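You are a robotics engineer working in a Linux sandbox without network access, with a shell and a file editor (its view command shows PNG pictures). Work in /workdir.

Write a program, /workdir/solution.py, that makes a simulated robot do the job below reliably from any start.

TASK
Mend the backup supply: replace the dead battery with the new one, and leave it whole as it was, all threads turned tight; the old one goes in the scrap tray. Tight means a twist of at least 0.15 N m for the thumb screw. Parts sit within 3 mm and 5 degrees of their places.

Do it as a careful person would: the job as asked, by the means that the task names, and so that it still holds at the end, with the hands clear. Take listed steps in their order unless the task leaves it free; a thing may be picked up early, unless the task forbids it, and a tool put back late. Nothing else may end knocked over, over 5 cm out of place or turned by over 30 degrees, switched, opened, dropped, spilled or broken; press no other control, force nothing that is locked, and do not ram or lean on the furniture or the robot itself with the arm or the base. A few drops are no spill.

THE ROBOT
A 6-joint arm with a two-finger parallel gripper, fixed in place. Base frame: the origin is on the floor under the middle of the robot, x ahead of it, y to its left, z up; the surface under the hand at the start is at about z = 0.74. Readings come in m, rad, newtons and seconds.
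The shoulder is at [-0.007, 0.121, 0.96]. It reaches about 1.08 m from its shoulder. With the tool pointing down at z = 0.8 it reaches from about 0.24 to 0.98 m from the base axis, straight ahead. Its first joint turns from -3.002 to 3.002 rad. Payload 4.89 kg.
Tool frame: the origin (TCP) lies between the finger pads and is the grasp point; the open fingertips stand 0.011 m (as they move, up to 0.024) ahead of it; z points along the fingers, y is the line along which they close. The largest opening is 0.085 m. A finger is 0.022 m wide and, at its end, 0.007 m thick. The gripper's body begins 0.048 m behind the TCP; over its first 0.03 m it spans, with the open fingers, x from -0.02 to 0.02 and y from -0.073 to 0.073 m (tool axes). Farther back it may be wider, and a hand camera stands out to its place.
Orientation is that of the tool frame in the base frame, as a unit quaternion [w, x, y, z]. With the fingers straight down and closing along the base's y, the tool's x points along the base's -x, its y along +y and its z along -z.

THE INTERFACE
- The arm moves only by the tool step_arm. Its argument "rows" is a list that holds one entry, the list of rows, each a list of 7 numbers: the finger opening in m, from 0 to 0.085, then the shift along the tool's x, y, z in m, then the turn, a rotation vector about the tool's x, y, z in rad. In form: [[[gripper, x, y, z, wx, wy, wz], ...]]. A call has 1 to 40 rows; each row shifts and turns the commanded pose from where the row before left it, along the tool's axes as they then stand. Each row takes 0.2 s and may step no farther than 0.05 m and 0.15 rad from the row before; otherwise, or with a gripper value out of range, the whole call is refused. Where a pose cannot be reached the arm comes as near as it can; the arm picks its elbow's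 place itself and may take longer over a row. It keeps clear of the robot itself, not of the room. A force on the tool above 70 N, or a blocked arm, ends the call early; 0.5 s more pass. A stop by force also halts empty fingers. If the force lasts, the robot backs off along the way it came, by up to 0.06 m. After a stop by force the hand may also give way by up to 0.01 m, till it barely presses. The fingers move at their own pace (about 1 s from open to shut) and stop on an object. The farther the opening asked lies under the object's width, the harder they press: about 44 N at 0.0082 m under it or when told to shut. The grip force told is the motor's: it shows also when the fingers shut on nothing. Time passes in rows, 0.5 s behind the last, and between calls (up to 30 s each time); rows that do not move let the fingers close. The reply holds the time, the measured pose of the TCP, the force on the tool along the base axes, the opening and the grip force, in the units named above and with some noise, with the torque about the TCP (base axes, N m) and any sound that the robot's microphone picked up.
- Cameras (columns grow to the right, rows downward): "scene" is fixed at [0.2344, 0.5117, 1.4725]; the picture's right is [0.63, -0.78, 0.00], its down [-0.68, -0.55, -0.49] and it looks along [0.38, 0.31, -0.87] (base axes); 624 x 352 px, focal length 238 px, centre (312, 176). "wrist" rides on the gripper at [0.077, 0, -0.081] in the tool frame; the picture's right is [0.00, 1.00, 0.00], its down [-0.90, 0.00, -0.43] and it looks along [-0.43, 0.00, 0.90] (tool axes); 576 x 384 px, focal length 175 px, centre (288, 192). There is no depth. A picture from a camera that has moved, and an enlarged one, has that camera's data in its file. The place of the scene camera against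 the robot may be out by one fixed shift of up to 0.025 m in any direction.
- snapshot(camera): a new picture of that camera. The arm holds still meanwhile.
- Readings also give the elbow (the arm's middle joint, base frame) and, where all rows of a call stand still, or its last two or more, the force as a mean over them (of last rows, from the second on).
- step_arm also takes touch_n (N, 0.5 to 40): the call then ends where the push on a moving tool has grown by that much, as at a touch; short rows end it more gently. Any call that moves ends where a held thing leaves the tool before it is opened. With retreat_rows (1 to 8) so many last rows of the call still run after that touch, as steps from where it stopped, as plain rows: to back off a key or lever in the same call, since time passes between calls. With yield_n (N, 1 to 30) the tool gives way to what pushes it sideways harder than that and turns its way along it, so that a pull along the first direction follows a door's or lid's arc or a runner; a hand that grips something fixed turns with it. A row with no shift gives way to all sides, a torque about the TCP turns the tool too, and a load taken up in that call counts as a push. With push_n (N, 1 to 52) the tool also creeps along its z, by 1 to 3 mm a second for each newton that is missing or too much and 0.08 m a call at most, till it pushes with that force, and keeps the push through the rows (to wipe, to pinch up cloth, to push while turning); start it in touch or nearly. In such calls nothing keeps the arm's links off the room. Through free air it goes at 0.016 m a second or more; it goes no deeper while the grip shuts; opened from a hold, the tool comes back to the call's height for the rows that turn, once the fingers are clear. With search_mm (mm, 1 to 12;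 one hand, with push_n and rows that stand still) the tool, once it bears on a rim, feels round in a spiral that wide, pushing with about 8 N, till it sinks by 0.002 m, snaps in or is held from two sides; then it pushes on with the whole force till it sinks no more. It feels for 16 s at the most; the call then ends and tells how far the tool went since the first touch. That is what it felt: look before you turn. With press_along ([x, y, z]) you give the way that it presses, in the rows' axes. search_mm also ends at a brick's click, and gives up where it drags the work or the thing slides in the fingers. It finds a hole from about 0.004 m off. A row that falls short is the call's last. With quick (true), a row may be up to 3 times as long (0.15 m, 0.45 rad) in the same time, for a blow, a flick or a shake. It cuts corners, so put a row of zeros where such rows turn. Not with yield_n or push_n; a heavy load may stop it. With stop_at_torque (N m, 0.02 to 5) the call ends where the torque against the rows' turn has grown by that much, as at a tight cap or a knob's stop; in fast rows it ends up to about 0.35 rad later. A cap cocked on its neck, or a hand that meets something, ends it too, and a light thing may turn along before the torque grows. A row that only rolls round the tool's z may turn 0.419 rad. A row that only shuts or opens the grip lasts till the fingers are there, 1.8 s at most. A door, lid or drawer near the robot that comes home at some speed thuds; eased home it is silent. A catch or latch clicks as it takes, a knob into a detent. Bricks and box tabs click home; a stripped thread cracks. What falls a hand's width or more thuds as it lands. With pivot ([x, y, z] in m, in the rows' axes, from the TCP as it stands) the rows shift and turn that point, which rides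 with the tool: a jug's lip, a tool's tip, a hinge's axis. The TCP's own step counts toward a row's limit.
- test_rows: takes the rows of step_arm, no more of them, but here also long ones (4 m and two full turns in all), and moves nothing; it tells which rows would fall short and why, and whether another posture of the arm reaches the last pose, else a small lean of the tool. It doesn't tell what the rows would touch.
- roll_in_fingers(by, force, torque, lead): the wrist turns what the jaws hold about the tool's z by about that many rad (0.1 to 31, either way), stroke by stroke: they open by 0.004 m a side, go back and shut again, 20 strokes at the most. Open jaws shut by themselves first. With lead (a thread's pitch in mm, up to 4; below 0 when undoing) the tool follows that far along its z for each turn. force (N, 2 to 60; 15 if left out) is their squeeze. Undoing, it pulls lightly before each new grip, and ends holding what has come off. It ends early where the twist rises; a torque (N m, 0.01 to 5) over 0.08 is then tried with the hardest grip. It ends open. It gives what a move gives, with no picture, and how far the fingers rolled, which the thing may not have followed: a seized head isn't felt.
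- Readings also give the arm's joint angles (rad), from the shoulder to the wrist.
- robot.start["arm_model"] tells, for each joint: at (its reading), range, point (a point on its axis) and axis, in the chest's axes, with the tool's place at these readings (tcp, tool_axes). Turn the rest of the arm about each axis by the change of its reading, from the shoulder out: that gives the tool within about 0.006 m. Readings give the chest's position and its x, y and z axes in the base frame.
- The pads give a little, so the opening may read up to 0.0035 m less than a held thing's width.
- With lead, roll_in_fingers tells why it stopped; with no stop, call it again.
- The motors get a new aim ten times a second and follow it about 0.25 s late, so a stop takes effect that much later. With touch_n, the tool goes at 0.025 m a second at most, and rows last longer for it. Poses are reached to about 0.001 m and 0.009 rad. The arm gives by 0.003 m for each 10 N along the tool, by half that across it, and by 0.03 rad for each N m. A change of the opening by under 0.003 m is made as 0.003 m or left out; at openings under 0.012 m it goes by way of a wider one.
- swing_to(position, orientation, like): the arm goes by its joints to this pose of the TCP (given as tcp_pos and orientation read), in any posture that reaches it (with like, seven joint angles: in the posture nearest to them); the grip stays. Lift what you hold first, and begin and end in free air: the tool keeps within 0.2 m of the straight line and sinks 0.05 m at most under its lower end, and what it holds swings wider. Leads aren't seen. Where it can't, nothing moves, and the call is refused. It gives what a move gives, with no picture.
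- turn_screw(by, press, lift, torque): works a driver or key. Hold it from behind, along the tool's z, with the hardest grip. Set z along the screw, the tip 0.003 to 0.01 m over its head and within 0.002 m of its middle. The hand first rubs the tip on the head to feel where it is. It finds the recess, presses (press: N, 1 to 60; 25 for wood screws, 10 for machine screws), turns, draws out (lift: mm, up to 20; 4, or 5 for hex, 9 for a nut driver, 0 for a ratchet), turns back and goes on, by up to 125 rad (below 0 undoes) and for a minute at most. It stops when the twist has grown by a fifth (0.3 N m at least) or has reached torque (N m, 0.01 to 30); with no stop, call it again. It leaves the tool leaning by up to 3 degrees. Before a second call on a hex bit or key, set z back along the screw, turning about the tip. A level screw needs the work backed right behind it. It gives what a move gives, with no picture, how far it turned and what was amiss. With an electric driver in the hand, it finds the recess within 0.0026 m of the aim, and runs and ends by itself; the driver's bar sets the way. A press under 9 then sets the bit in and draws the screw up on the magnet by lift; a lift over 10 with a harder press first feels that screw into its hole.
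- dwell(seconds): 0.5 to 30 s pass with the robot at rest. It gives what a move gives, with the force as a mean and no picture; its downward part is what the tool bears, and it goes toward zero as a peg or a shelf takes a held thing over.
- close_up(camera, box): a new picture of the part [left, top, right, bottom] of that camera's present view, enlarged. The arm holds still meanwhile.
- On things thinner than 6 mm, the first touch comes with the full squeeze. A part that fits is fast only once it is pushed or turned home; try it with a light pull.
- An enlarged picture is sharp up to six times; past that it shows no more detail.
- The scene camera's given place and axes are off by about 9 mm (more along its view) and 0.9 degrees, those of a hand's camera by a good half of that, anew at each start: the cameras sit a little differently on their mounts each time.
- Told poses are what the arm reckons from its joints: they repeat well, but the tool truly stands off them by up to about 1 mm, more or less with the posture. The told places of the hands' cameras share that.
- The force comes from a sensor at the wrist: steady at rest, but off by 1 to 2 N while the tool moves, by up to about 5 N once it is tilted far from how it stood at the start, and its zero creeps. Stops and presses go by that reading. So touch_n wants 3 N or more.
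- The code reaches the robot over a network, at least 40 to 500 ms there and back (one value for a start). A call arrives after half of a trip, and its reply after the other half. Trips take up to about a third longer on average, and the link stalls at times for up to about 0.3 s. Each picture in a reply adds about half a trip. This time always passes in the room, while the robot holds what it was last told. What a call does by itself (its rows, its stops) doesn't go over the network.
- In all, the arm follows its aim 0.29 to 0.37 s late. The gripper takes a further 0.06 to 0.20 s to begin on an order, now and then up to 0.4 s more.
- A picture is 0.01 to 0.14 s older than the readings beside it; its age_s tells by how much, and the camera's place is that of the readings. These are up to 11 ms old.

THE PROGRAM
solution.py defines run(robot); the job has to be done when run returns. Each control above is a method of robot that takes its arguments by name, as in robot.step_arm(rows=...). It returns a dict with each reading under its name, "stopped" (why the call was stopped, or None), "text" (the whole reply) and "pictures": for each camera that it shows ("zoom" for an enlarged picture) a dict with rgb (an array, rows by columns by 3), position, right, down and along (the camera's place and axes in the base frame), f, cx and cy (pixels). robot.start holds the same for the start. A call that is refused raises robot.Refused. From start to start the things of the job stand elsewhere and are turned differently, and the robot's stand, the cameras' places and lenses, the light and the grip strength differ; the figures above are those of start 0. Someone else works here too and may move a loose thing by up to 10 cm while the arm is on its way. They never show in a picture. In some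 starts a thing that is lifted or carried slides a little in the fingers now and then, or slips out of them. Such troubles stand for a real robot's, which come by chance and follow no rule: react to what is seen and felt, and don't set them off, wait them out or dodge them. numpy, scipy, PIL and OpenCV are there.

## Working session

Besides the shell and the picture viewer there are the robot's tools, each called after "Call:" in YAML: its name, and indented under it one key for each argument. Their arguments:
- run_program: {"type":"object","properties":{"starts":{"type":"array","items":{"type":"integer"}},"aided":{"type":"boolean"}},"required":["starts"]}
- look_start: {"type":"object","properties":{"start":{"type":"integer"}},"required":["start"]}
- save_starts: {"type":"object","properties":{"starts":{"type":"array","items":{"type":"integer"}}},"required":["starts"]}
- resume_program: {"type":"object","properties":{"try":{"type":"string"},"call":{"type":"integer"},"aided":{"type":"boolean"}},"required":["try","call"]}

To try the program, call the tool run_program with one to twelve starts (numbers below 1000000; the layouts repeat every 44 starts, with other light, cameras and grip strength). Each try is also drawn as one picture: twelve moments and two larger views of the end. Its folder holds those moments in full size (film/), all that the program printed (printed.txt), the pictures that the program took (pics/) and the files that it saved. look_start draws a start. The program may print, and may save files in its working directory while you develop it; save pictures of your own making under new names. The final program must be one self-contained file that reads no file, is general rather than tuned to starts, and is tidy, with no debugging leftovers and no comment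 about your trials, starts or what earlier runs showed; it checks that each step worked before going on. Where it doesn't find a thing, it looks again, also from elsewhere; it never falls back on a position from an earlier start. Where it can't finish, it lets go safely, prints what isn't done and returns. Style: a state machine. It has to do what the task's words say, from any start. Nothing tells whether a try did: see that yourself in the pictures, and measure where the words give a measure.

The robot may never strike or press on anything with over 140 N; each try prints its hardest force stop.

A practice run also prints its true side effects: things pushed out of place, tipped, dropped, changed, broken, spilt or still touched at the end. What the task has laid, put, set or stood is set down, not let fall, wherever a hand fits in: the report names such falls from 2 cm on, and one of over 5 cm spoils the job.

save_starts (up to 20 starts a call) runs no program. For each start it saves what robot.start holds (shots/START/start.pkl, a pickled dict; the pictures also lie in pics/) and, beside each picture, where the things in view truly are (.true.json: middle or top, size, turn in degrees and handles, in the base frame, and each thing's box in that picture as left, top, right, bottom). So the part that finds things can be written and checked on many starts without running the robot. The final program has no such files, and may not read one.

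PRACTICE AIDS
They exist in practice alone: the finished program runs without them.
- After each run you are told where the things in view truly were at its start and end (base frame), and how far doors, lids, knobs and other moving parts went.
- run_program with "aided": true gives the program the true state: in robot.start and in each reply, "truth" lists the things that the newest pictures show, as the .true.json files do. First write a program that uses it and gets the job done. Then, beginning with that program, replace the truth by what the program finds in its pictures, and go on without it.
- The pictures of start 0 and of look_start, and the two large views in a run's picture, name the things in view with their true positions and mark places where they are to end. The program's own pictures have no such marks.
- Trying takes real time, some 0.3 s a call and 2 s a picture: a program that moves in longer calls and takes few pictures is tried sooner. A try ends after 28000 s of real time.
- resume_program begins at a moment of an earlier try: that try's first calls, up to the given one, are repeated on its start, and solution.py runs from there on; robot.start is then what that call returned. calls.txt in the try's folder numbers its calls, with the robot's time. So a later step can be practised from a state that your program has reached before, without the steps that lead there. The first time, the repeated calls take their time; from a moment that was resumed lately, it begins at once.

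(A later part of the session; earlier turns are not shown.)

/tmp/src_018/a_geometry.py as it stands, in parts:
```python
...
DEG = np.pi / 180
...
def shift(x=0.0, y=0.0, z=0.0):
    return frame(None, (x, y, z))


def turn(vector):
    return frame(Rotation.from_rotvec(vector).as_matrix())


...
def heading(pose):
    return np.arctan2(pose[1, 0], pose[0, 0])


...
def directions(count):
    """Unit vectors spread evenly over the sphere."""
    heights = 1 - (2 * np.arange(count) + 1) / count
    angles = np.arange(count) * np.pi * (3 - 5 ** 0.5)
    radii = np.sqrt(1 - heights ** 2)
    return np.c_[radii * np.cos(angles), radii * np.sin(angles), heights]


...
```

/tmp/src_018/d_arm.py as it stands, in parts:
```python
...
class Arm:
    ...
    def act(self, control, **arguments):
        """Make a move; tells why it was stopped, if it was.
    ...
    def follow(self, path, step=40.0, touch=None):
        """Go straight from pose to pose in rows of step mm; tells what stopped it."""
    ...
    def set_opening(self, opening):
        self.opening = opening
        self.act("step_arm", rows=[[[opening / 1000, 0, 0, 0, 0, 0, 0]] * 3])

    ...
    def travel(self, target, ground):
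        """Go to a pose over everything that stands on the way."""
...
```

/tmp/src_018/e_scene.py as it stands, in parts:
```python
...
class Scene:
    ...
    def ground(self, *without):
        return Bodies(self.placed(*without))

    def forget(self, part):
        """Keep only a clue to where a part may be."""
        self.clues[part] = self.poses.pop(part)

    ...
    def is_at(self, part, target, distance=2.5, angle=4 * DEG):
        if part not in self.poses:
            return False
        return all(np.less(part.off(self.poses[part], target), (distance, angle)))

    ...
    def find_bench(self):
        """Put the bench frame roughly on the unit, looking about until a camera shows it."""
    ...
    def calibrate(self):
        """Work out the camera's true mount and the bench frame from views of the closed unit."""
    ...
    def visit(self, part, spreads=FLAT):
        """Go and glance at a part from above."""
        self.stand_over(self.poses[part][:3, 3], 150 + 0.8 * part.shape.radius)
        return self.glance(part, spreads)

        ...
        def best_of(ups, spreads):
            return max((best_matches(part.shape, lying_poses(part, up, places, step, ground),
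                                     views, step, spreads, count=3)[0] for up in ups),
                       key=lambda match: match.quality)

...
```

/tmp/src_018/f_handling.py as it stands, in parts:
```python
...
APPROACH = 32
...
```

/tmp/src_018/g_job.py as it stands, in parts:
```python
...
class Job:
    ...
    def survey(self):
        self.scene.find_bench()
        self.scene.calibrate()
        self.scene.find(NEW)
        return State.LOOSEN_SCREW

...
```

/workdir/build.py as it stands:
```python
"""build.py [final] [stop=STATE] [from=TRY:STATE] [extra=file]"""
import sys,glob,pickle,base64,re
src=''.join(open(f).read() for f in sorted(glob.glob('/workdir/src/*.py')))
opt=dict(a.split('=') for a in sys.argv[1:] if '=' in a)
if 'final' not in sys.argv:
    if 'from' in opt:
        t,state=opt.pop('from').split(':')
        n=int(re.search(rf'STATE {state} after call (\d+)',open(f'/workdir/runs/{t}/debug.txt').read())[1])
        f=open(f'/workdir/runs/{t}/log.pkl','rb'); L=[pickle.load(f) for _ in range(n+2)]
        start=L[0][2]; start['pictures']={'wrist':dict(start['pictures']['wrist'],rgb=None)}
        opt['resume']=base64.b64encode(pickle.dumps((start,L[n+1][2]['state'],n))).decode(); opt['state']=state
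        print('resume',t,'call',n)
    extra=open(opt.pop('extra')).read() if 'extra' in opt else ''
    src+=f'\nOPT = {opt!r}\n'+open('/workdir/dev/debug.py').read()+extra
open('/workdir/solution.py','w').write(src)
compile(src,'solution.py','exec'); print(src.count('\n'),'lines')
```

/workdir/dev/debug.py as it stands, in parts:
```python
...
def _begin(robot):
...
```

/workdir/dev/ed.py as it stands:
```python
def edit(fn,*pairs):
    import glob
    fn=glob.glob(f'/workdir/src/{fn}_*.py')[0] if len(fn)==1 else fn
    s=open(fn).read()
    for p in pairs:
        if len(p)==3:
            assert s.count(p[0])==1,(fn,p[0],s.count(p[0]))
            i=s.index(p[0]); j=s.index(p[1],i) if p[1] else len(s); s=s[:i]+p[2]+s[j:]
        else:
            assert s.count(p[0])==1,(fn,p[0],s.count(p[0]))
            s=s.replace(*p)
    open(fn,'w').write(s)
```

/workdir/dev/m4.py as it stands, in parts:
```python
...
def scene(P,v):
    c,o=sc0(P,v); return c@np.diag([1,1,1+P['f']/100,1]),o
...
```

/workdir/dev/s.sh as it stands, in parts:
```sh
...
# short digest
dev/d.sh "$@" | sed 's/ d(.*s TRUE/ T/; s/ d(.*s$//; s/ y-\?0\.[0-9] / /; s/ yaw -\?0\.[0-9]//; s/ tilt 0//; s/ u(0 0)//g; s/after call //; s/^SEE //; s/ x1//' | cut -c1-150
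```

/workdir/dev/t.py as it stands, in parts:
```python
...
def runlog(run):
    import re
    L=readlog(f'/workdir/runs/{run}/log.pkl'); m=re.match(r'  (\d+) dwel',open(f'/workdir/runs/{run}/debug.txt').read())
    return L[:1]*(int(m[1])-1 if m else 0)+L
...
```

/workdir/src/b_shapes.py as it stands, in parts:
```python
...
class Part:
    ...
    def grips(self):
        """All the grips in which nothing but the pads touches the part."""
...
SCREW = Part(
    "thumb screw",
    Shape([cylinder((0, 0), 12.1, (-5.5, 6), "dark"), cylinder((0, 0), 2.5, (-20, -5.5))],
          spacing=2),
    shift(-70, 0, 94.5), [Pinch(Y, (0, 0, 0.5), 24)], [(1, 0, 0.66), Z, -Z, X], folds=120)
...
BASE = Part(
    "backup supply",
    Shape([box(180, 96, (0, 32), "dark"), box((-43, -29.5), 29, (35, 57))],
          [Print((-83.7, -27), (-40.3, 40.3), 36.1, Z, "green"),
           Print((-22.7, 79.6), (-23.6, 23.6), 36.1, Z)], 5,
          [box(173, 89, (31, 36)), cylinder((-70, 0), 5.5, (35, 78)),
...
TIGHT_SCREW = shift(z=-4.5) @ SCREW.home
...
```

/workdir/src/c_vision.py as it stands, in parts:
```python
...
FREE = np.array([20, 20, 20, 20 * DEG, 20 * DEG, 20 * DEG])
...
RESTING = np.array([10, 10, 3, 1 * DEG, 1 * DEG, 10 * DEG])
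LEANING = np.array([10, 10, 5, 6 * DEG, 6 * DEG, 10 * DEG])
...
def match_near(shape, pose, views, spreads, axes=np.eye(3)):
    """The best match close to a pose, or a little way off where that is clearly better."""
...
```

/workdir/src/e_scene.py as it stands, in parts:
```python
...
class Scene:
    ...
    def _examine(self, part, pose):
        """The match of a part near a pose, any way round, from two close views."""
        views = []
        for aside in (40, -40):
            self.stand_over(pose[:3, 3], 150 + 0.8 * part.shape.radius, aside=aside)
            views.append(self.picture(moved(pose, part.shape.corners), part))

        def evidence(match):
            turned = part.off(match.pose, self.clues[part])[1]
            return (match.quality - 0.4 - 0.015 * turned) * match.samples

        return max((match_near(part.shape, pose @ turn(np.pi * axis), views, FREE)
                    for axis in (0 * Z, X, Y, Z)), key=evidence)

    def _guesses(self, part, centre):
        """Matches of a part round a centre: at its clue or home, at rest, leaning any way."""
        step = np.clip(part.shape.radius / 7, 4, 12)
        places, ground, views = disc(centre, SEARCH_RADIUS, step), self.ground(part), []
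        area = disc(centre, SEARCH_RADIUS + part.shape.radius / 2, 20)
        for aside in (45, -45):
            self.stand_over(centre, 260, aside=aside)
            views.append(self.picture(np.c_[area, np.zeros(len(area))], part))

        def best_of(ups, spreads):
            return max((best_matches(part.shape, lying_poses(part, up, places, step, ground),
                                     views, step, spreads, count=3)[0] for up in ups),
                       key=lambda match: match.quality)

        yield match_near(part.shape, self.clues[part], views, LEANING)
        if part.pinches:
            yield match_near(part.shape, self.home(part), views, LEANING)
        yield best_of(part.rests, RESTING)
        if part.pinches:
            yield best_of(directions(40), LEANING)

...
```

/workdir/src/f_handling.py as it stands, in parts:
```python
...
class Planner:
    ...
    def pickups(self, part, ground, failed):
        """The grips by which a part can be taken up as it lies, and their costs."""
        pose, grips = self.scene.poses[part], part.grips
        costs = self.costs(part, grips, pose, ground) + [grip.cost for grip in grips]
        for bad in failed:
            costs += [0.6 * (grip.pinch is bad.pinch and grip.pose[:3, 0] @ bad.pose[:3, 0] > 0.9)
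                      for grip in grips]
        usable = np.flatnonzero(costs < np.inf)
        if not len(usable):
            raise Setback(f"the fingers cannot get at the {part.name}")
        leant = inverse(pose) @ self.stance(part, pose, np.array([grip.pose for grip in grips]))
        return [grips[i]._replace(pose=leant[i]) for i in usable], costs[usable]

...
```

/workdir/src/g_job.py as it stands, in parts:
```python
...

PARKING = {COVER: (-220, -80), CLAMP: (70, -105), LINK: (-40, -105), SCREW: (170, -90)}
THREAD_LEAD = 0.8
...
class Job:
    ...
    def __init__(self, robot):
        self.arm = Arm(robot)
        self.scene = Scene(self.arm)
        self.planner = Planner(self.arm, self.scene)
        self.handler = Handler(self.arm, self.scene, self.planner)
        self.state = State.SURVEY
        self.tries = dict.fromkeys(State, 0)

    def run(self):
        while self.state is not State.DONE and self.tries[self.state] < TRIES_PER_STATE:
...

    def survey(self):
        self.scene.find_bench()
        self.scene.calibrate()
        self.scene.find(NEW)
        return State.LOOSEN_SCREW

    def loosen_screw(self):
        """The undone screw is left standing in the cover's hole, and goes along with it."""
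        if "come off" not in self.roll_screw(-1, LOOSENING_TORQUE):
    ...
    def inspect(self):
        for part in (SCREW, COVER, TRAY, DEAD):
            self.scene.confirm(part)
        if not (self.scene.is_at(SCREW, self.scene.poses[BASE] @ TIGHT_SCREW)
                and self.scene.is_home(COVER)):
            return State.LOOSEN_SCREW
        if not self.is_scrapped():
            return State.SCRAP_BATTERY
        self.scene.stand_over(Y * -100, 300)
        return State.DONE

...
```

```bash
cd /workdir && cat > /tmp/e4.py <<'EOF'
exec(open('/workdir/dev/ed.py').read())
edit('e',('''        return max((match_near(part.shape, pose @ turn(np.pi * axis), views, FREE)
                    for axis in (0 * Z, X, Y, Z)), key=evidence)
''','''        flips = (0 * Z, Z, X, Y) if len(part.rests) > 1 else (0 * Z, Z)
        return max((match_near(part.shape, pose @ turn(np.pi * axis), views, FREE)
                    for axis in flips), key=evidence)
'''),
('''        if part.pinches:
            yield best_of(directions(40), LEANING)
''','''        if len(part.rests) > 1:
            yield best_of(directions(40), LEANING)
        elif part.pinches:
            yield best_of(directions(200)[:16], LEANING)
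'''))
edit('f',('''        if not len(usable):
            raise''','''        if not len(usable):
            self.scene.forget(part)
            raise'''))
edit('g',('COVER: (-220, -80)','COVER: (-220, -65)'),
('''        self.tries = dict.fromkeys(State, 0)
''','''        self.tries = dict.fromkeys(State, 0)
        self.tight_look = TIGHT_SCREW
'''),
('''    def survey(self):
        self.scene.find_bench()
        self.scene.calibrate()
''','''    def survey(self):
        """Also notes how the screw looks while it is tight, to compare with at the end."""
        self.scene.find_bench()
        self.scene.calibrate()
        if self.scene.visit(SCREW, RESTING):
            self.tight_look = self.scene.poses[SCREW]
        self.scene.poses[SCREW] = TIGHT_SCREW
'''),
('self.scene.is_at(SCREW, self.scene.poses[BASE] @ TIGHT_SCREW)','self.scene.is_at(SCREW, self.scene.poses[BASE] @ self.tight_look)'))
EOF
python /tmp/e4.py; python build.py; grep -h "roll" runs/018_start2/debug.txt | cut -c1-330
```

```text
1773 lines
  31 roll t=129.7 (-70.9 0.1 112.3) y59.8 u(0.3 1) F(-0.1 0.2 -0.2) gap=35.2/0.0 fingers rolled: -15.184 strokes: 6
  34 roll t=203.2 (-70.5 0.1 116.2) y59.2 u(-1 -1.5) F(0 0.3 -0.2) gap=35.2/0.1 fingers rolled: -15.184 strokes: 6
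  36 roll t=244.8 (-70.9 -0.2 123.5) y59.3 u(0.4 -0.1) F(-0.1 0.1 0.1) gap=24.0/44.8 fingers rolled: -8.901 strokes: 4 stopped: it has come off its thread and is still held
  191 roll t=626.1 (-71.1 -0.4 112.7) y120.4 u(-1.4 0.5) F(0.3 -0.4 0.4) gap=35.2/0.0 fingers rolled: 18.326 strokes: 7
  194 roll t=697.2 (-71.3 0 111.8) y120.3 u(-0.7 0.2) F(0.1 -0.5 0.5) gap=35.2/0.1 fingers rolled: 18.326 strokes: 7
  198 roll t=720.8 (-71 -0.3 112.7) y-151.8 u(0 0) F(0.1 -0.3 0.2) gap=35.5/0.0 fingers rolled: 1.763 strokes: 3 stopped: the twist at the wrist rose to the torque asked for
```

Call:
run_program:
  starts: [12,13,14,15,16,17,18,19]
  aided: true

```text
start 12: the program ran to its end; ended at 825 s after 216 calls; force stops 0; side effects: none; picture: runs/019_start12/film.png
truly, at the start (base frame, m): new battery middle [0.823, 0.368, 0.781], turned 42.0 degrees; supply cover middle [0.566, 0.53, 0.816], turned -45.0 degrees; thumb screw middle [0.516, 0.58, 0.835], turned -45.0 degrees; ups scrap top [0.449, 0.76, 0.756], turned -45.0 degrees
truly, at the end (base frame, m): supply cover middle [0.566, 0.529, 0.817], turned -45.0 degrees; thumb screw middle [0.516, 0.58, 0.835], turned -8.0 degrees; dead battery middle [0.45, 0.76, 0.785], turned -45.0 degrees; ups scrap top [0.449, 0.76, 0.756], turned -45.0 degrees; backup supply unit middle [0.566, 0.53, 0.791], turned -45.0 degrees; grey job board middle [0.573, 0.537, 0.746], turned -45.0 degrees; scrap tray middle [0.449, 0.76, 0.767], turned -45.0 degrees; backup supply leaflet middle [0.744, 0.756, 0.873], turned -45.0 degrees
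The supply is mended.

start 13: the program ran to its end; ended at 825 s after 213 calls; force stops 0; side effects: none; picture: runs/019_start13/film.png
truly, at the start (base frame, m): new battery middle [0.841, 0.51, 0.781], turned -138.0 degrees; supply cover middle [0.565, 0.601, 0.816], turned -45.0 degrees; thumb screw middle [0.516, 0.651, 0.835], turned -45.0 degrees; ups scrap top [0.449, 0.831, 0.756], turned -45.0 degrees; backup supply unit middle [0.565, 0.601, 0.791], turned -45.0 degrees; grey job board middle [0.573, 0.608, 0.746], turned -45.0 degrees
truly, at the end (base frame, m): supply cover middle [0.565, 0.601, 0.817], turned -45.0 degrees; thumb screw middle [0.516, 0.65, 0.835], turned -12.0 degrees; dead battery middle [0.431, 0.814, 0.785], turned -45.0 degrees; backup supply unit middle [0.565, 0.601, 0.791], turned -45.0 degrees; grey job board middle [0.573, 0.608, 0.746], turned -45.0 degrees; scrap tray middle [0.449, 0.831, 0.767], turned -45.0 degrees; backup supply leaflet middle [0.75, 0.831, 0.873], turned -44.0 degrees
The supply is mended.

start 14: the program ran to its end; ended at 797 s after 212 calls; force stops 0; side effects: none; picture: runs/019_start14/film.png
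truly, at the start (base frame, m): new battery middle [0.729, 0.357, 0.781], turned -67.0 degrees; supply cover middle [0.495, 0.531, 0.816], turned -45.0 degrees; thumb screw middle [0.445, 0.58, 0.835], turned -45.0 degrees; ups scrap top [0.378, 0.76, 0.756], turned -45.0 degrees; scrap tray middle [0.378, 0.76, 0.767], turned -45.0 degrees
truly, at the end (base frame, m): supply cover middle [0.495, 0.531, 0.817], turned -45.0 degrees; thumb screw middle [0.445, 0.58, 0.835], turned -8.0 degrees; dead battery middle [0.379, 0.76, 0.785], turned -45.0 degrees; ups scrap top [0.378, 0.76, 0.756], turned -45.0 degrees; backup supply unit middle [0.495, 0.531, 0.791], turned -45.0 degrees; grey job board middle [0.502, 0.538, 0.746], turned -45.0 degrees; scrap tray middle [0.378, 0.76, 0.767], turned -45.0 degrees; backup supply leaflet middle [0.698, 0.74, 0.873], turned -46.0 degrees
The supply is mended.

start 15: the program ran to its end; ended at 809 s after 225 calls; force stops 0; side effects: none; picture: runs/019_start15/film.png
truly, at the start (base frame, m): new battery middle [0.926, 0.441, 0.781], turned -38.0 degrees; supply cover middle [0.601, 0.566, 0.816], turned -45.0 degrees; thumb screw middle [0.552, 0.615, 0.835], turned -45.0 degrees; ups scrap top [0.484, 0.795, 0.756], turned -45.0 degrees; backup supply unit middle [0.601, 0.566, 0.791], turned -45.0 degrees; grey job board middle [0.608, 0.573, 0.746], turned -45.0 degrees
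truly, at the end (base frame, m): supply cover middle [0.601, 0.566, 0.817], turned -45.0 degrees; thumb screw middle [0.551, 0.615, 0.835], turned -9.0 degrees; dead battery middle [0.496, 0.784, 0.785], turned -45.0 degrees; ups scrap top [0.484, 0.795, 0.756], turned -45.0 degrees; backup supply unit middle [0.601, 0.566, 0.791], turned -45.0 degrees; grey job board middle [0.608, 0.573, 0.746], turned -45.0 degrees; scrap tray middle [0.484, 0.795, 0.767], turned -45.0 degrees; backup supply leaflet middle [0.792, 0.788, 0.873], turned -47.0 degrees
The supply is mended.

start 16: the program ran to its end; ended at 756 s after 213 calls; force stops 0; side effects: none; picture: runs/019_start16/film.png
truly, at the start (base frame, m): new battery middle [0.764, 0.489, 0.781], turned -169.0 degrees; supply cover middle [0.566, 0.672, 0.816], turned -45.0 degrees; thumb screw middle [0.516, 0.721, 0.835], turned -45.0 degrees; ups scrap top [0.449, 0.902, 0.756], turned -45.0 degrees
truly, at the end (base frame, m): supply cover middle [0.565, 0.672, 0.817], turned -45.0 degrees; thumb screw middle [0.516, 0.721, 0.835], turned -9.0 degrees; dead battery middle [0.443, 0.873, 0.785], turned 134.0 degrees; backup supply unit middle [0.565, 0.672, 0.791], turned -45.0 degrees; grey job board middle [0.573, 0.679, 0.746], turned -45.0 degrees; scrap tray middle [0.449, 0.902, 0.767], turned -45.0 degrees; backup supply leaflet middle [0.774, 0.883, 0.873], turned -46.0 degrees
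The supply is mended.

start 17: the program ran to its end; ended at 771 s after 207 calls; force stops 0; side effects: none; picture: runs/019_start17/film.png
truly, at the start (base frame, m): new battery middle [0.838, 0.48, 0.781], turned 66.0 degrees; supply cover middle [0.601, 0.566, 0.816], turned -45.0 degrees; thumb screw middle [0.551, 0.615, 0.835], turned -45.0 degrees; ups scrap top [0.484, 0.796, 0.756], turned -45.0 degrees; backup supply unit middle [0.601, 0.566, 0.791], turned -45.0 degrees; grey job board middle [0.608, 0.573, 0.746], turned -45.0 degrees
truly, at the end (base frame, m): supply cover middle [0.601, 0.566, 0.817], turned -45.0 degrees; thumb screw middle [0.551, 0.615, 0.835], turned -11.0 degrees; dead battery middle [0.497, 0.784, 0.785], turned 135.0 degrees; ups scrap top [0.484, 0.796, 0.756], turned -45.0 degrees; backup supply unit middle [0.601, 0.566, 0.791], turned -45.0 degrees; grey job board middle [0.608, 0.573, 0.746], turned -45.0 degrees; scrap tray middle [0.484, 0.796, 0.767], turned -45.0 degrees; backup supply leaflet middle [0.805, 0.764, 0.873], turned -44.0 degrees
The supply is mended.

start 18: the program ran to its end; ended at 778 s after 212 calls; force stops 0; side effects: none; picture: runs/019_start18/film.png
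truly, at the start (base frame, m): new battery middle [0.73, 0.443, 0.781], turned 29.0 degrees; supply cover middle [0.53, 0.566, 0.816], turned -45.0 degrees; thumb screw middle [0.481, 0.615, 0.835], turned -45.0 degrees; ups scrap top [0.414, 0.795, 0.756], turned -45.0 degrees; backup supply unit middle [0.53, 0.566, 0.791], turned -45.0 degrees
truly, at the end (base frame, m): supply cover middle [0.53, 0.565, 0.817], turned -45.0 degrees; thumb screw middle [0.481, 0.615, 0.835], turned -9.0 degrees; dead battery middle [0.415, 0.796, 0.785], turned -45.0 degrees; ups scrap top [0.414, 0.796, 0.756], turned -45.0 degrees; backup supply unit middle [0.53, 0.566, 0.791], turned -45.0 degrees; grey job board middle [0.537, 0.573, 0.746], turned -45.0 degrees; scrap tray middle [0.414, 0.796, 0.767], turned -45.0 degrees; backup supply leaflet middle [0.694, 0.809, 0.873], turned -46.0 degrees
The supply is mended.

start 19: the program ran to its end; ended at 794 s after 222 calls; force stops 0; side effects: none; picture: runs/019_start19/film.png
truly, at the start (base frame, m): new battery middle [0.808, 0.452, 0.781], turned -140.0 degrees; supply cover middle [0.566, 0.53, 0.816], turned -45.0 degrees; thumb screw middle [0.516, 0.58, 0.835], turned -45.0 degrees; ups scrap top [0.449, 0.76, 0.756], turned -45.0 degrees; backup supply unit middle [0.566, 0.53, 0.791], turned -45.0 degrees
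truly, at the end (base frame, m): supply cover middle [0.566, 0.53, 0.817], turned -45.0 degrees; thumb screw middle [0.516, 0.58, 0.835], turned -7.0 degrees; dead battery middle [0.449, 0.76, 0.785], turned -45.0 degrees; ups scrap top [0.449, 0.76, 0.756], turned -45.0 degrees; backup supply unit middle [0.566, 0.53, 0.791], turned -45.0 degrees; grey job board middle [0.573, 0.537, 0.746], turned -45.0 degrees; scrap tray middle [0.449, 0.76, 0.767], turned -45.0 degrees; backup supply leaflet middle [0.778, 0.737, 0.873], turned -44.0 degrees
The supply is mended.
```

```bash
cd /workdir; for s in 12 13 14 15 16 17 18 19; do grep "SEE.*thumb" runs/019_start$s/debug.txt | sed -n '1p;$p' | cut -d' ' -f6-9 | tr '\n' ' '; echo; done
cat > /tmp/x_torque.py <<'EOF'
def run(robot):
    job = _begin(robot); arm = job.arm
    grip = SCREW.grips[0]
    tool = shift(*job.scene.poses[SCREW][:3, 3]) @ turn(Z * -90 * DEG) @ grip.pose
    arm.opening = grip.opening
    arm.travel(tool @ shift(z=-APPROACH), job.scene.ground())
    arm.follow([tool], 3, touch=5)
    arm.set_opening(5)
    arm.act("step_arm", rows=[[[.005,0,0,0,0,0,0]]*5], yield_n=1)
    def rec(tag):
        arm.act("dwell", seconds=0.6); r = arm.reading
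        t = {t['name']: t for t in arm.robot.snapshot(camera='wrist')['truth']}
        print(tag, 'tool', round(heading(arm.pose)/DEG,1), 'Mz', r['moment'][2], 'F', r['force'], 'screw', t['thumb screw']['yaw'], 'cover', t['supply cover']['yaw'])
        return r['moment'][2]
    m0 = rec('grip')
    for i in range(14):
        arm.act("step_arm", rows=[[[.005,0,0,0,0,0,0.012]]])
        if abs(rec('tighten')-m0) > 0.26: break
    for i in range(24):
        arm.act("step_arm", rows=[[[.005,0,0,0,0,0,-0.015 if i<12 else -0.05]]]); rec('undo')
EOF
python build.py from=019_start14:INSPECT extra=/tmp/x_torque.py
```

```text
q=0.72 (-69.8 -0.2 91.8) q=0.74 (-69.8 0.1 91.6) 
q=0.70 (-69.9 0 91.1) q=0.71 (-70 -0.6 91.5) 
q=0.74 (-69.9 -0.1 91.7) q=0.69 (-70 0.1 91.2) 
q=0.71 (-69.9 0.1 91) q=0.71 (-70.4 -0.4 91.5) 
q=0.71 (-70 -0.4 92.1) q=0.69 (-70.2 -0.2 90.7) 
q=0.71 (-70 -0.3 92.5) q=0.70 (-70.1 0.2 91) 
q=0.67 (-70.2 -0.1 91.3) q=0.70 (-70 -0.3 91.2) 
q=0.70 (-69.9 0 91) q=0.71 (-70.2 0 92.1) 
resume 019_start14 call 202
1793 lines
```

Call:
resume_program:
  try: "019_start14"
  call: 202
  aided: true

```text
start 14: the program ran to its end; ended at 896 s after 121 calls; force stops 0; side effects: ups screw is still touched; picture: runs/020_start14/film.png
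truly, at the start (base frame, m): new battery middle [0.729, 0.357, 0.781], turned -67.0 degrees; supply cover middle [0.495, 0.531, 0.816], turned -45.0 degrees; thumb screw middle [0.445, 0.58, 0.835], turned -45.0 degrees; ups scrap top [0.378, 0.76, 0.756], turned -45.0 degrees; scrap tray middle [0.378, 0.76, 0.767], turned -45.0 degrees
truly, at the end (base frame, m): supply cover middle [0.495, 0.531, 0.817], turned -45.0 degrees; thumb screw middle [0.445, 0.58, 0.835], turned 26.0 degrees; dead battery middle [0.379, 0.76, 0.785], turned -45.0 degrees; backup supply unit middle [0.495, 0.53, 0.791], turned -45.0 degrees; grey job board middle [0.502, 0.538, 0.746], turned -45.0 degrees; scrap tray middle [0.378, 0.76, 0.767], turned -45.0 degrees; backup supply leaflet middle [0.698, 0.74, 0.873], turned -46.0 degrees
 0.4] screw -9.0 cover -45.0
tighten tool -91.8 Mz 0.12 F [0.4, -0.1, -0.1] screw -9.0 cover -45.0
tighten tool -92.5 Mz 0.11 F [1.0, -1.4, 0.2] screw -10.0 cover -45.0
tighten tool -93.4 Mz 0.08 F [0.0, 1.7, -0.1] screw -10.0 cover -45.0
tighten tool -93.8 Mz 0.05 F [1.0, -1.4, 0.2] screw -10.0 cover -45.0
tighten tool -94.6 Mz 0.12 F [0.7, -1.0, -0.1] screw -11.0 cover -45.0
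tighten tool -95.5 Mz 0.15 F [-0.1, 0.5, 0.0] screw -12.0 cover -45.0
tighten tool -95.8 Mz 0.1 F [1.5, -2.1, 0.5] screw -12.0 cover -45.0
tighten tool -96.8 Mz 0.09 F [2.1, -2.5, -0.3] screw -12.0 cover -45.0
tighten tool -97.4 Mz 0.11 F [1.4, -2.4, 0.5] screw -13.0 cover -45.0
tighten tool -98.3 Mz 0.14 F [1.0, 0.3, -0.2] screw -14.0 cover -45.0
tighten tool -98.7 Mz 0.11 F [-0.1, 0.9, 0.2] screw -14.0 cover -45.0
tighten tool -99.4 Mz 0.09 F [2.0, -1.6, -0.1] screw -14.0 cover -45.0
undo tool -99.0 Mz -0.12 F [1.3, -0.5, 0.1] screw -14.0 cover -45.0
undo tool -98.2 Mz -0.06 F [1.3, -1.9, 0.1] screw -13.0 cover -45.0
undo tool -97.1 Mz -0.01 F [0.5, 0.6, 0.2] screw -13.0 cover -45.0
undo tool -96.4 Mz -0.05 F [1.9, -2.8, -0.8] screw -12.0 cover -45.0
undo tool -95.4 Mz -0.01 F [1.0, 0.5, -0.7] screw -12.0 cover -45.0
undo tool -94.4 Mz -0.08 F [1.9, -2.0, -0.4] screw -11.0 cover -45.0
undo tool -93.8 Mz -0.08 F [1.4, -0.8, -0.5] screw -11.0 cover -45.0
undo tool -92.8 Mz -0.04 F [-0.3, 1.5, -0.1] screw -10.0 cover -45.0
undo tool -92.1 Mz -0.04 F [2.1, -1.7, 0.3] screw -9.0 cover -45.0
undo tool -91.1 Mz -0.07 F [1.0, -0.1, -0.7] screw -9.0 cover -45.0
undo tool -90.1 Mz -0.06 F [0.8, -1.2, -0.7] screw -8.0 cover -45.0
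undo tool -89.5 Mz 0.01 F [0.1, -1.2, -0.7] screw -7.0 cover -45.0
undo tool -86.5 Mz -0.05 F [-0.3, -0.4, -0.4] screw -5.0 cover -45.0
undo tool -83.8 Mz -0.02 F [1.5, -1.7, -1.1] screw -2.0 cover -45.0
undo tool -80.7 Mz -0.1 F [-0.5, 0.9, -0.6] screw 1.0 cover -45.0
undo tool -77.9 Mz -0.02 F [1.5, -1.5, -0.3] screw 3.0 cover -45.0
undo tool -75.3 Mz -0.06 F [2.8, -2.4, -0.8] screw 6.0 cover -45.0
undo tool -72.2 Mz -0.02 F [1.6, -1.7, -0.6] screw 9.0 cover -45.0
undo tool -69.4 Mz -0.03 F [1.4, -2.0, -0.7] screw 12.0 cover -45.0
undo tool -66.6 Mz -0.04 F [0.6, -1.3, -0.4] screw 14.0 cover -45.0
undo tool -63.6 Mz -0.01 F [0.3, -1.1, -0.3] screw 17.0 cover -45.0
undo tool -60.9 Mz -0.04 F [0.6, -1.1, -0.4] screw 20.0 cover -45.0
undo tool -57.9 Mz -0.03 F [-0.4, 1.0, -1.1] screw 23.0 cover -45.0
undo tool -55.2 Mz -0.03 F [1.1, -1.7, -0.7] screw 26.0 cover -45.0
```

```bash
cd /workdir && head -5 runs/020_start14/printed.txt; python - <<'EOF'
exec(open('/workdir/dev/t.py').read())
L=runlog('019_start14')
for n,k,r in L:
    if n=='roll_in_fingers': print(k, r['text'] if r['stopped'] and k['by']>0 else r['moment'])
print([r['moment'] for n,k,r in L[:30] if 'moment' in r])
EOF
cat > /tmp/x_torque.py <<'EOF'
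def run(robot):
    job = _begin(robot); arm = job.arm
    grip = SCREW.grips[0]
    tool = shift(*job.scene.poses[SCREW][:3, 3]) @ turn(Z * -30 * DEG) @ grip.pose
    arm.opening = grip.opening
    arm.travel(tool @ shift(z=-APPROACH), job.scene.ground())
    arm.follow([tool], 3, touch=5)
    def rec(tag, n=3):
        M=[arm.reading['moment'][2]]; tx=arm.reading['text']
        for i in range(n):
            arm.act("dwell", seconds=0.5); r = arm.reading; M.append(r['moment'][2])
        t = {t['name']: t for t in arm.robot.snapshot(camera='wrist')['truth']}
        print(tag, round(heading(arm.pose)/DEG,1), 'Mz', M, 'F', r['force'], t['thumb screw']['yaw'], t['supply cover']['yaw'], 'crack' in tx)
        return np.mean(M[1:])
    rec('free', 8); print(arm.reading['text'])
    arm.set_opening(5)
    arm.act("step_arm", rows=[[[.005,0,0,0,0,0,0]]*5], yield_n=1)
    m0 = rec('grip')
    for i in range(24):
        arm.act("step_arm", rows=[[[.005,0,0,0,0,0,0.02]]*4])
        rec('t')
EOF
python build.py from=019_start14:INSPECT extra=/tmp/x_torque.py
```

```text
grip tool -89.9 Mz -0.01 F [-1.2, 2.5, 0.0] screw -8.0 cover -45.0
tighten tool -90.3 Mz 0.1 F [-1.2, 2.5, 0.0] screw -8.0 cover -45.0
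tighten tool -91.3 Mz 0.08 F [-1.0, 2.0, 0.4] screw -9.0 cover -45.0
tighten tool -91.8 Mz 0.12 F [0.4, -0.1, -0.1] screw -9.0 cover -45.0
tighten tool -92.5 Mz 0.11 F [1.0, -1.4, 0.2] screw -10.0 cover -45.0
{'by': -31, 'lead': -0.8, 'torque': 0.5} [0.04, 0.05, 0.01]
{'by': -31, 'lead': -0.8, 'torque': 0.5} [0.04, 0.07, -0.02]
{'by': -31, 'lead': -0.8, 'torque': 0.5} [0.03, 0.12, -0.01]
{'by': 31, 'lead': 0.8, 'torque': 0.3} [0.12, 0.14, -0.01]
{'by': 31, 'lead': 0.8, 'torque': 0.3} [0.11, 0.18, -0.01]
{'by': 31, 'lead': 0.8, 'torque': 0.3} t: 768.6
tcp_pos: [0.4451, 0.58, 0.8649]
orientation: [-0.002, 0.124, 0.992, 0.001]
force: [0.8, -0.8, -0.4]
mean force: [0.92, -0.89, -0.26]
moment: [0.1, 0.1, -0.01]
finger_gap: 0.0357
gripper_force: 0.1
joint angles: [0.789, 0.616, 0.0, 1.489, 2.105, 1.567, 1.037]
elbow: [0.2279, 0.1801, 1.307]
chest position: [0.0002, -0.0, 0.9599]
chest axes: [[1.0, 0.0, 0.0], [0.0, 1.0, 0.0], [0.0, 0.0, 1.0]]
fingers rolled: 1.763
strokes: 3
stopped: the twist at the wrist rose to the torque asked for
[[0.0, 0.0, 0.0], [0.01, 0.0, 0.0], [0.04, -0.01, 0.01], [-0.04, 0.01, 0.0], [-0.02, 0.09, 0.0], [-0.11, 0.06, -0.04], [0.02, 0.03, 0.0], [0.05, 0.16, 0.0], [-0.01, -0.01, 0.01], [0.07, 0.09, 0.01], [0.0, 0.11, 0.0], [-0.08, 0.01, 0.0], [0.11, 0.07, -0.01], [0.03, 0.03, 0.01], [0.07, 0.03, -0.01], [0.06, 0.03, -0.01], [0.06, 0.01, -0.01], [0.08, 0.11, -0.01]]
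resume 019_start14 call 202
1794 lines
```

Call:
resume_program:
  try: "019_start14"
  call: 202
  aided: true

```text
start 14: the program ran to its end; ended at 940 s after 138 calls; force stops 0; side effects: ups screw is still touched; picture: runs/021_start14/film.png
truly, at the start (base frame, m): new battery middle [0.729, 0.357, 0.781], turned -67.0 degrees; supply cover middle [0.495, 0.531, 0.816], turned -45.0 degrees; thumb screw middle [0.445, 0.58, 0.835], turned -45.0 degrees; ups scrap top [0.378, 0.76, 0.756], turned -45.0 degrees; scrap tray middle [0.378, 0.76, 0.767], turned -45.0 degrees
truly, at the end (base frame, m): supply cover middle [0.494, 0.531, 0.817], turned -45.0 degrees; thumb screw middle [0.445, 0.58, 0.835], turned -28.0 degrees; dead battery middle [0.379, 0.76, 0.785], turned -45.0 degrees; ups scrap top [0.378, 0.761, 0.756], turned -45.0 degrees; backup supply unit middle [0.494, 0.531, 0.791], turned -45.0 degrees; grey job board middle [0.501, 0.538, 0.746], turned -45.0 degrees; scrap tray middle [0.378, 0.761, 0.767], turned -45.0 degrees; backup supply leaflet middle [0.698, 0.74, 0.873], turned -46.0 degrees
free -30.1 Mz [0.0, 0.0, 0.0, -0.01, 0.0, 0.0, 0.0, 0.0, 0.0] F [1.4, -1.3, 0.2] -8.0 -45.0 False
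t: 795.5
tcp_pos: [0.4449, 0.5814, 0.8608]
orientation: [0.0, 0.793, -0.61, 0.001]
force: [1.4, -1.3, 0.2]
mean force: [1.45, -1.26, 0.25]
moment: [0.17, 0.18, 0.0]
finger_gap: 0.0425
gripper_force: 0.0
joint angles: [0.794, 0.625, 0.0, 1.487, 2.112, 1.573, -1.037]
elbow: [0.229, 0.182, 1.305]
chest position: [0.0002, -0.0, 0.9599]
chest axes: [[1.0, 0.0, 0.0], [0.0, 1.0, 0.0], [0.0, 0.0, 1.0]]
grip -30.1 Mz [0.0, 0.01, 0.0, 0.0] F [1.7, -1.0, 0.1] -8.0 -45.0 False
t -34.5 Mz [0.27, 0.04, 0.04, 0.05] F [2.2, -1.1, 0.1] -9.0 -45.0 False
t -38.9 Mz [0.26, 0.11, 0.08, 0.09] F [1.2, -1.3, -0.3] -11.0 -45.0 False
t -43.5 Mz [0.22, 0.11, 0.1, 0.08] F [0.0, 0.8, -0.6] -11.0 -45.0 False
t -48.3 Mz [0.19, 0.12, 0.09, 0.06] F [1.4, -1.9, 0.4] -12.0 -45.0 False
t -53.0 Mz [0.27, 0.12, 0.02, 0.02] F [3.3, 0.5, -0.2] -13.0 -45.0 False
t -57.3 Mz [0.29, 0.12, 0.06, 0.08] F [4.5, 1.8, -0.1] -14.0 -45.0 False
t -62.2 Mz [0.22, 0.05, 0.05, 0.0] F [2.3, -2.2, 0.0] -15.0 -45.0 False
t -66.6 Mz [0.22, 0.06, 0.07, 0.04] F [3.9, 0.3, -1.0] -16.0 -45.0 False
t -71.2 Mz [0.19, 0.01, 0.04, 0.11] F [2.7, -1.1, -0.3] -17.0 -45.0 False
t -75.9 Mz [0.27, 0.11, 0.08, 0.08] F [2.3, 0.7, -0.6] -18.0 -45.0 False
t -80.6 Mz [0.24, 0.11, 0.03, 0.03] F [1.6, -0.3, -0.2] -19.0 -45.0 False
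t -85.1 Mz [0.23, 0.14, 0.01, -0.01] F [2.1, -1.7, -0.5] -19.0 -45.0 False
t -89.8 Mz [0.25, 0.13, 0.1, 0.1] F [3.4, -2.5, 0.2] -20.0 -45.0 False
t -94.1 Mz [0.25, 0.13, 0.11, 0.1] F [3.0, -3.5, -0.3] -21.0 -45.0 False
t -98.7 Mz [0.24, 0.1, 0.11, 0.05] F [4.1, -0.7, -0.4] -22.0 -45.0 False
t -103.4 Mz [0.26, 0.14, 0.09, 0.03] F [6.1, -3.9, -0.1] -22.0 -45.0 False
t -108.1 Mz [0.27, 0.17, 0.06, 0.09] F [2.7, -2.7, -0.3] -23.0 -45.0 False
t -112.5 Mz [0.23, 0.15, 0.12, 0.1] F [4.0, -3.0, 0.0] -24.0 -45.0 False
t -117.3 Mz [0.24, 0.15, 0.09, 0.11] F [3.7, -4.1, 0.2] -25.0 -45.0 False
t -121.8 Mz [0.22, 0.17, 0.07, 0.08] F [3.9, -4.5, 0.8] -25.0 -45.0 False
t -126.5 Mz [0.27, 0.14, 0.1, 0.11] F [3.2, -2.6, 0.0] -26.0 -45.0 False
t -131.0 Mz [0.28, 0.18, 0.12, 0.11] F [3.2, -4.2, 0.4] -27.0 -45.0 False
t -135.8 Mz [0.22, 0.12, 0.07, -0.02] F [0.3, -3.2, 1.2] -28.0 -45.0 False
t -140.3 Mz [0.24, 0.15, 0.06, 0.04] F [-2.1, -4.1, 0.5] -28.0 -45.0 False
```

```bash
cd /workdir && head -22 runs/021_start14/printed.txt
```

```text
free -30.1 Mz [0.0, 0.0, 0.0, -0.01, 0.0, 0.0, 0.0, 0.0, 0.0] F [1.4, -1.3, 0.2] -8.0 -45.0 False
t: 795.5
tcp_pos: [0.4449, 0.5814, 0.8608]
orientation: [0.0, 0.793, -0.61, 0.001]
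force: [1.4, -1.3, 0.2]
mean force: [1.45, -1.26, 0.25]
moment: [0.17, 0.18, 0.0]
finger_gap: 0.0425
gripper_force: 0.0
joint angles: [0.794, 0.625, 0.0, 1.487, 2.112, 1.573, -1.037]
elbow: [0.229, 0.182, 1.305]
chest position: [0.0002, -0.0, 0.9599]
chest axes: [[1.0, 0.0, 0.0], [0.0, 1.0, 0.0], [0.0, 0.0, 1.0]]
grip -30.1 Mz [0.0, 0.01, 0.0, 0.0] F [1.7, -1.0, 0.1] -8.0 -45.0 False
t -34.5 Mz [0.27, 0.04, 0.04, 0.05] F [2.2, -1.1, 0.1] -9.0 -45.0 False
t -38.9 Mz [0.26, 0.11, 0.08, 0.09] F [1.2, -1.3, -0.3] -11.0 -45.0 False
t -43.5 Mz [0.22, 0.11, 0.1, 0.08] F [0.0, 0.8, -0.6] -11.0 -45.0 False
t -48.3 Mz [0.19, 0.12, 0.09, 0.06] F [1.4, -1.9, 0.4] -12.0 -45.0 False
t -53.0 Mz [0.27, 0.12, 0.02, 0.02] F [3.3, 0.5, -0.2] -13.0 -45.0 False
t -57.3 Mz [0.29, 0.12, 0.06, 0.08] F [4.5, 1.8, -0.1] -14.0 -45.0 False
t -62.2 Mz [0.22, 0.05, 0.05, 0.0] F [2.3, -2.2, 0.0] -15.0 -45.0 False
t -66.6 Mz [0.22, 0.06, 0.07, 0.04] F [3.9, 0.3, -1.0] -16.0 -45.0 False
```

```bash
cd /workdir && grep -h "SEE.*thumb" runs/018_start4/debug.txt runs/018_start15/debug.txt runs/016_start0/debug.txt| sed 's/ d(.*s TRUE/ T/' | cut -c1-130
cat > /tmp/x_torque.py <<'EOF'
def run(robot):
    job = _begin(robot); arm = job.arm
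    grip = SCREW.grips[0]
    tool = shift(*job.scene.poses[SCREW][:3, 3]) @ turn(Z * -90 * DEG) @ grip.pose
    arm.opening = grip.opening
    arm.travel(tool @ shift(z=-APPROACH), job.scene.ground())
    arm.follow([tool], 3, touch=5)
    def rec(tag):
        r=arm.reading
        t = {t['name']: t for t in arm.robot.snapshot(camera='wrist')['truth']}
        print(tag, round(heading(arm.pose)/DEG,1), r['moment'][2], t['thumb screw']['yaw'], 'CRACK' if 'crack' in r['text'] else '', (r['stopped'] or '')[:60])
    arm.set_opening(5)
    arm.act("step_arm", rows=[[[.005,0,0,0,0,0,0]]*5], yield_n=1)
    rec('grip')
    def go(a,n,k,**kw):
        for i in range(k):
            arm.act("step_arm", rows=[[[.005,0,0,0,0,0,a]]*n],**kw); rec(f'{a}x{n} {kw or ""}')
    go(.012,1,4); go(.02,4,2); go(-.02,4,16); go(.02,4,22)
    for s in (.3,.4,.5,.6,.8): go(.02,12,1,stop_at_torque=s)
    go(-.02,4,3)
EOF
python build.py from=019_start14:LOOSEN_SCREW extra=/tmp/x_torque.py
```

```text
SEE 57 thumb screw x1 q=0.97 (-290 -79.7 60.2) y-16.8 u(-1.2 1) T (-288.9 -78 49.5) yaw 91.0 tilt 0
SEE 197 thumb screw x1 q=0.96 (-69.9 -0.1 95.3) y1.4 u(0.1 0.2) T (-69 0.6 85.5) yaw 92.0 tilt 0
SEE 214 thumb screw x1 q=0.98 (-70.2 -0.5 92.4) y-16.2 u(-1 0.9) T (-69 0.6 81.5) yaw 39.0 tilt 0
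SEE 256 thumb screw x1 q=0.97 (-288.9 -79.4 59.4) y3.9 u(0.1 0.2) T (-287.5 -78 49.5) yaw 131.0 tilt 0
SEE 276 thumb screw x1 q=0.97 (-70.1 -0.2 95.6) y5.6 u(0.1 0.3) T (-69 0.6 85.5) yaw 131.0 tilt 0
SEE 291 thumb screw x1 q=0.95 (-70.3 -0.4 91.5) y-3.8 u(0 0.2) T (-69 0.6 81.5) yaw 70.0 tilt 0
SEE 58 thumb screw x1 q=0.98 (-289.6 -79.5 59.7) y1.8 u(0.1 0.2) T (-288.9 -79.2 49.8) yaw 92.0 tilt 0
SEE 229 thumb screw x1 q=0.97 (-70 -0.2 95.9) y7.7 u(-0.1 0.3) T (-69.7 0.1 85.8) yaw 98.0 tilt 0
SEE 244 thumb screw x1 q=0.99 (-70.2 -0.4 92.6) y24.5 u(-0.7 0.5) T (-69.7 0.1 81.8) yaw 41.0 tilt 0
SEE 187 thumb screw x1 q=0.95 (-69.9 -0.1 95) y-4.8 u(0 -0.1) T (-68.4 0 87) yaw 122.0 tilt 0
SEE 202 thumb screw x1 q=0.95 (-69.9 0 91.2) y-4.7 u(0.1 0.1) T (-68.4 0 83) yaw 67.0 tilt 0
resume 019_start14 call 30
1793 lines
```

Call:
resume_program:
  try: "019_start14"
  call: 30
  aided: true

```text
start 14: the program ran to its end; ended at 196 s after 113 calls; force stops 0; side effects: ups screw is still touched; picture: runs/022_start14/film.png
truly, at the start (base frame, m): new battery middle [0.729, 0.357, 0.781], turned -67.0 degrees; supply cover middle [0.495, 0.531, 0.816], turned -45.0 degrees; thumb screw middle [0.445, 0.58, 0.835], turned -45.0 degrees; ups scrap top [0.378, 0.76, 0.756], turned -45.0 degrees; scrap tray middle [0.378, 0.76, 0.767], turned -45.0 degrees
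truly, at the end (base frame, m): new battery middle [0.729, 0.357, 0.781], turned -67.0 degrees; supply cover middle [0.495, 0.53, 0.817], turned -45.0 degrees; thumb screw middle [0.445, 0.58, 0.835], turned -105.0 degrees; ups scrap top [0.378, 0.76, 0.756], turned -45.0 degrees; backup supply unit middle [0.495, 0.53, 0.791], turned -45.0 degrees; grey job board middle [0.502, 0.538, 0.746], turned -45.0 degrees; scrap tray middle [0.378, 0.76, 0.767], turned -45.0 degrees; backup supply leaflet middle [0.698, 0.74, 0.873], turned -46.0 degrees
grip -89.8 -0.01 -45.0  
0.012x1  -90.8 0.05 -46.0  
0.012x1  -91.3 0.04 -46.0  
0.012x1  -91.9 0.06 -47.0  
0.012x1  -92.4 0.04 -48.0  
0.02x4  -97.6 0.06 -53.0  
0.02x4  -101.9 0.06 -57.0  
-0.02x4  -97.6 -0.08 -53.0  
-0.02x4  -92.9 -0.03 -48.0  
-0.02x4  -88.2 -0.03 -43.0  
-0.02x4  -83.6 -0.03 -39.0  
-0.02x4  -79.2 -0.01 -34.0  
-0.02x4  -74.6 -0.01 -30.0  
-0.02x4  -69.8 -0.02 -25.0  
-0.02x4  -65.2 -0.02 -20.0  
-0.02x4  -60.7 -0.01 -16.0  
-0.02x4  -56.3 -0.01 -11.0  
-0.02x4  -51.6 -0.02 -7.0  
-0.02x4  -46.9 -0.03 -2.0  
-0.02x4  -42.4 -0.02 2.0  
-0.02x4  -37.7 -0.02 7.0  
-0.02x4  -33.0 -0.02 12.0  
-0.02x4  -28.4 -0.02 16.0  
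0.02x4  -32.9 0.04 12.0  
0.02x4  -37.3 0.01 7.0  
0.02x4  -42.1 0.03 3.0  
0.02x4  -46.5 0.01 -2.0  
0.02x4  -51.3 0.03 -7.0  
0.02x4  -55.8 0.02 -11.0  
0.02x4  -60.4 0.03 -16.0  
0.02x4  -65.0 0.02 -20.0  
0.02x4  -69.9 0.02 -25.0  
0.02x4  -74.1 0.02 -29.0  
0.02x4  -79.0 0.03 -34.0  
0.02x4  -83.4 0.02 -39.0  
0.02x4  -88.0 0.03 -43.0  
0.02x4  -92.5 0.05 -48.0  
0.02x4  -97.1 0.05 -52.0  
0.02x4  -102.0 0.09 -57.0  
0.02x4  -106.5 0.09 -62.0  
0.02x4  -110.8 0.11 -66.0  
0.02x4  -115.3 0.14 -71.0  
0.02x4  -120.1 0.13 -75.0  
0.02x4  -124.6 0.17 -80.0  
0.02x4  -129.2 0.19 -84.0  
0.02x12 {'stop_at_torque': 0.3} -143.0 0.22 -92.0  
0.02x12 {'stop_at_torque': 0.4} -156.7 0.25 -101.0  
0.02x12 {'stop_at_torque': 0.5} -170.4 0.25 -104.0  
0.02x12 {'stop_at_torque': 0.6} 175.6 0.22 -106.0  
0.02x12 {'stop_at_torque': 0.8} 161.9 0.27 -108.0  
-0.02x4  165.5 -0.16 -107.0  
-0.02x4  170.1 -0.18 -106.0  
-0.02x4  174.9 -0.29 -105.0
```

```bash
cd /workdir && wc -l runs/022_start14/printed.txt
```

```text
53 runs/022_start14/printed.txt
```

```bash
cd /workdir && grep -o "gap=2[34].[0-9]/[0-9.]* fingers" runs/01[789]_*/debug.txt | sed 's/runs.//;s/.debug.txt:gap=.....//;s/ fingers//' | tr '\n' ' '; echo;  grep -o "rolled: [0-9.]* strokes: [0-9]* stopped.*" runs/01[789]_*/debug.txt | cut -c6-90
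```

```text
017_start139.3 017_start1534.2 017_start729.3 017_start932.8 018_start1044.2 018_start1130.3 018_start1533.8 018_start1533.8 018_start244.8 018_start336.7 018_start431.5 018_start431.9 018_start535.4 018_start629.4 018_start844.7 018_start932.1 019_start1236.0 019_start1343.5 019_start1434.2 019_start1533.8 019_start1641.6 019_start1735.2 019_start1835.8 019_start1934.0 
017_start1/debug.txt:rolled: 1.71 strokes: 3 stopped: the twist at the wrist rose to 
017_start7/debug.txt:rolled: 1.763 strokes: 3 stopped: the twist at the wrist rose to
018_start10/debug.txt:rolled: 1.745 strokes: 3 stopped: the twist at the wrist rose t
018_start11/debug.txt:rolled: 1.431 strokes: 3 stopped: the twist at the wrist rose t
018_start15/debug.txt:rolled: 1.798 strokes: 3 stopped: the twist at the wrist rose t
018_start2/debug.txt:rolled: 1.763 strokes: 3 stopped: the twist at the wrist rose to
018_start3/debug.txt:rolled: 1.763 strokes: 3 stopped: the twist at the wrist rose to
018_start4/debug.txt:rolled: 1.728 strokes: 3 stopped: the twist at the wrist rose to
018_start4/debug.txt:rolled: 1.728 strokes: 3 stopped: the twist at the wrist rose to
018_start5/debug.txt:rolled: 1.815 strokes: 3 stopped: the twist at the wrist rose to
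018_start6/debug.txt:rolled: 1.763 strokes: 3 stopped: the twist at the wrist rose to
018_start8/debug.txt:rolled: 1.815 strokes: 3 stopped: the twist at the wrist rose to
018_start9/debug.txt:rolled: 1.745 strokes: 3 stopped: the twist at the wrist rose to
019_start12/debug.txt:rolled: 1.78 strokes: 3 stopped: the twist at the wrist rose to
019_start13/debug.txt:rolled: 1.78 strokes: 3 stopped: the twist at the wrist rose to
019_start14/debug.txt:rolled: 1.763 strokes: 3 stopped: the twist at the wrist rose t
019_start15/debug.txt:rolled: 1.798 strokes: 3 stopped: the twist at the wrist rose t
019_start16/debug.txt:rolled: 1.798 strokes: 3 stopped: the twist at the wrist rose t
019_start17/debug.txt:rolled: 1.745 strokes: 3 stopped: the twist at the wrist rose t
019_start18/debug.txt:rolled: 1.763 strokes: 3 stopped: the twist at the wrist rose t
019_start19/debug.txt:rolled: 1.798 strokes: 3 stopped: the twist at the wrist rose t
```

```bash
cd /workdir && python - <<'EOF'
s=open('/tmp/x_torque.py').read()
i=s.index('    go(.012,1,4)')
open('/tmp/x_torque.py','w').write(s[:i]+'    go(-.02,4,28); go(.02,4,34)\n')
EOF
grep "SEE.*thumb" runs/018_start11/debug.txt runs/018_start6/debug.txt runs/018_start2/debug.txt | sed 's/ q=.*TRUE//'; python build.py from=018_start11:INSPECT extra=/tmp/x_torque.py
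```

```text
runs/018_start11/debug.txt:SEE 61 thumb screw x1 (-288 -80.8 50.5) yaw 91.9 tilt 0
runs/018_start11/debug.txt:SEE 184 thumb screw x1 (-68.7 -0.5 86.5) yaw 92.9 tilt 0
runs/018_start11/debug.txt:SEE 202 thumb screw x1 (-68.7 -0.5 82.5) yaw 40.9 tilt 0
runs/018_start6/debug.txt:SEE 61 thumb screw x1 (-289.5 -80.8 50) yaw 122.1 tilt 0
runs/018_start6/debug.txt:SEE 191 thumb screw x1 (-69.7 -0.7 86) yaw 122.1 tilt 0
runs/018_start6/debug.txt:SEE 206 thumb screw x1 (-69.7 -0.7 82) yaw 69.1 tilt 0
runs/018_start2/debug.txt:SEE 61 thumb screw x1 (-289.6 -80.8 49.8) yaw 91.0 tilt 0
runs/018_start2/debug.txt:SEE 186 thumb screw x1 (-71 -1 85.8) yaw 91.0 tilt 0
runs/018_start2/debug.txt:SEE 204 thumb screw x1 (-71 -1 81.8) yaw 31.0 tilt 0
resume 018_start11 call 200
1791 lines
```

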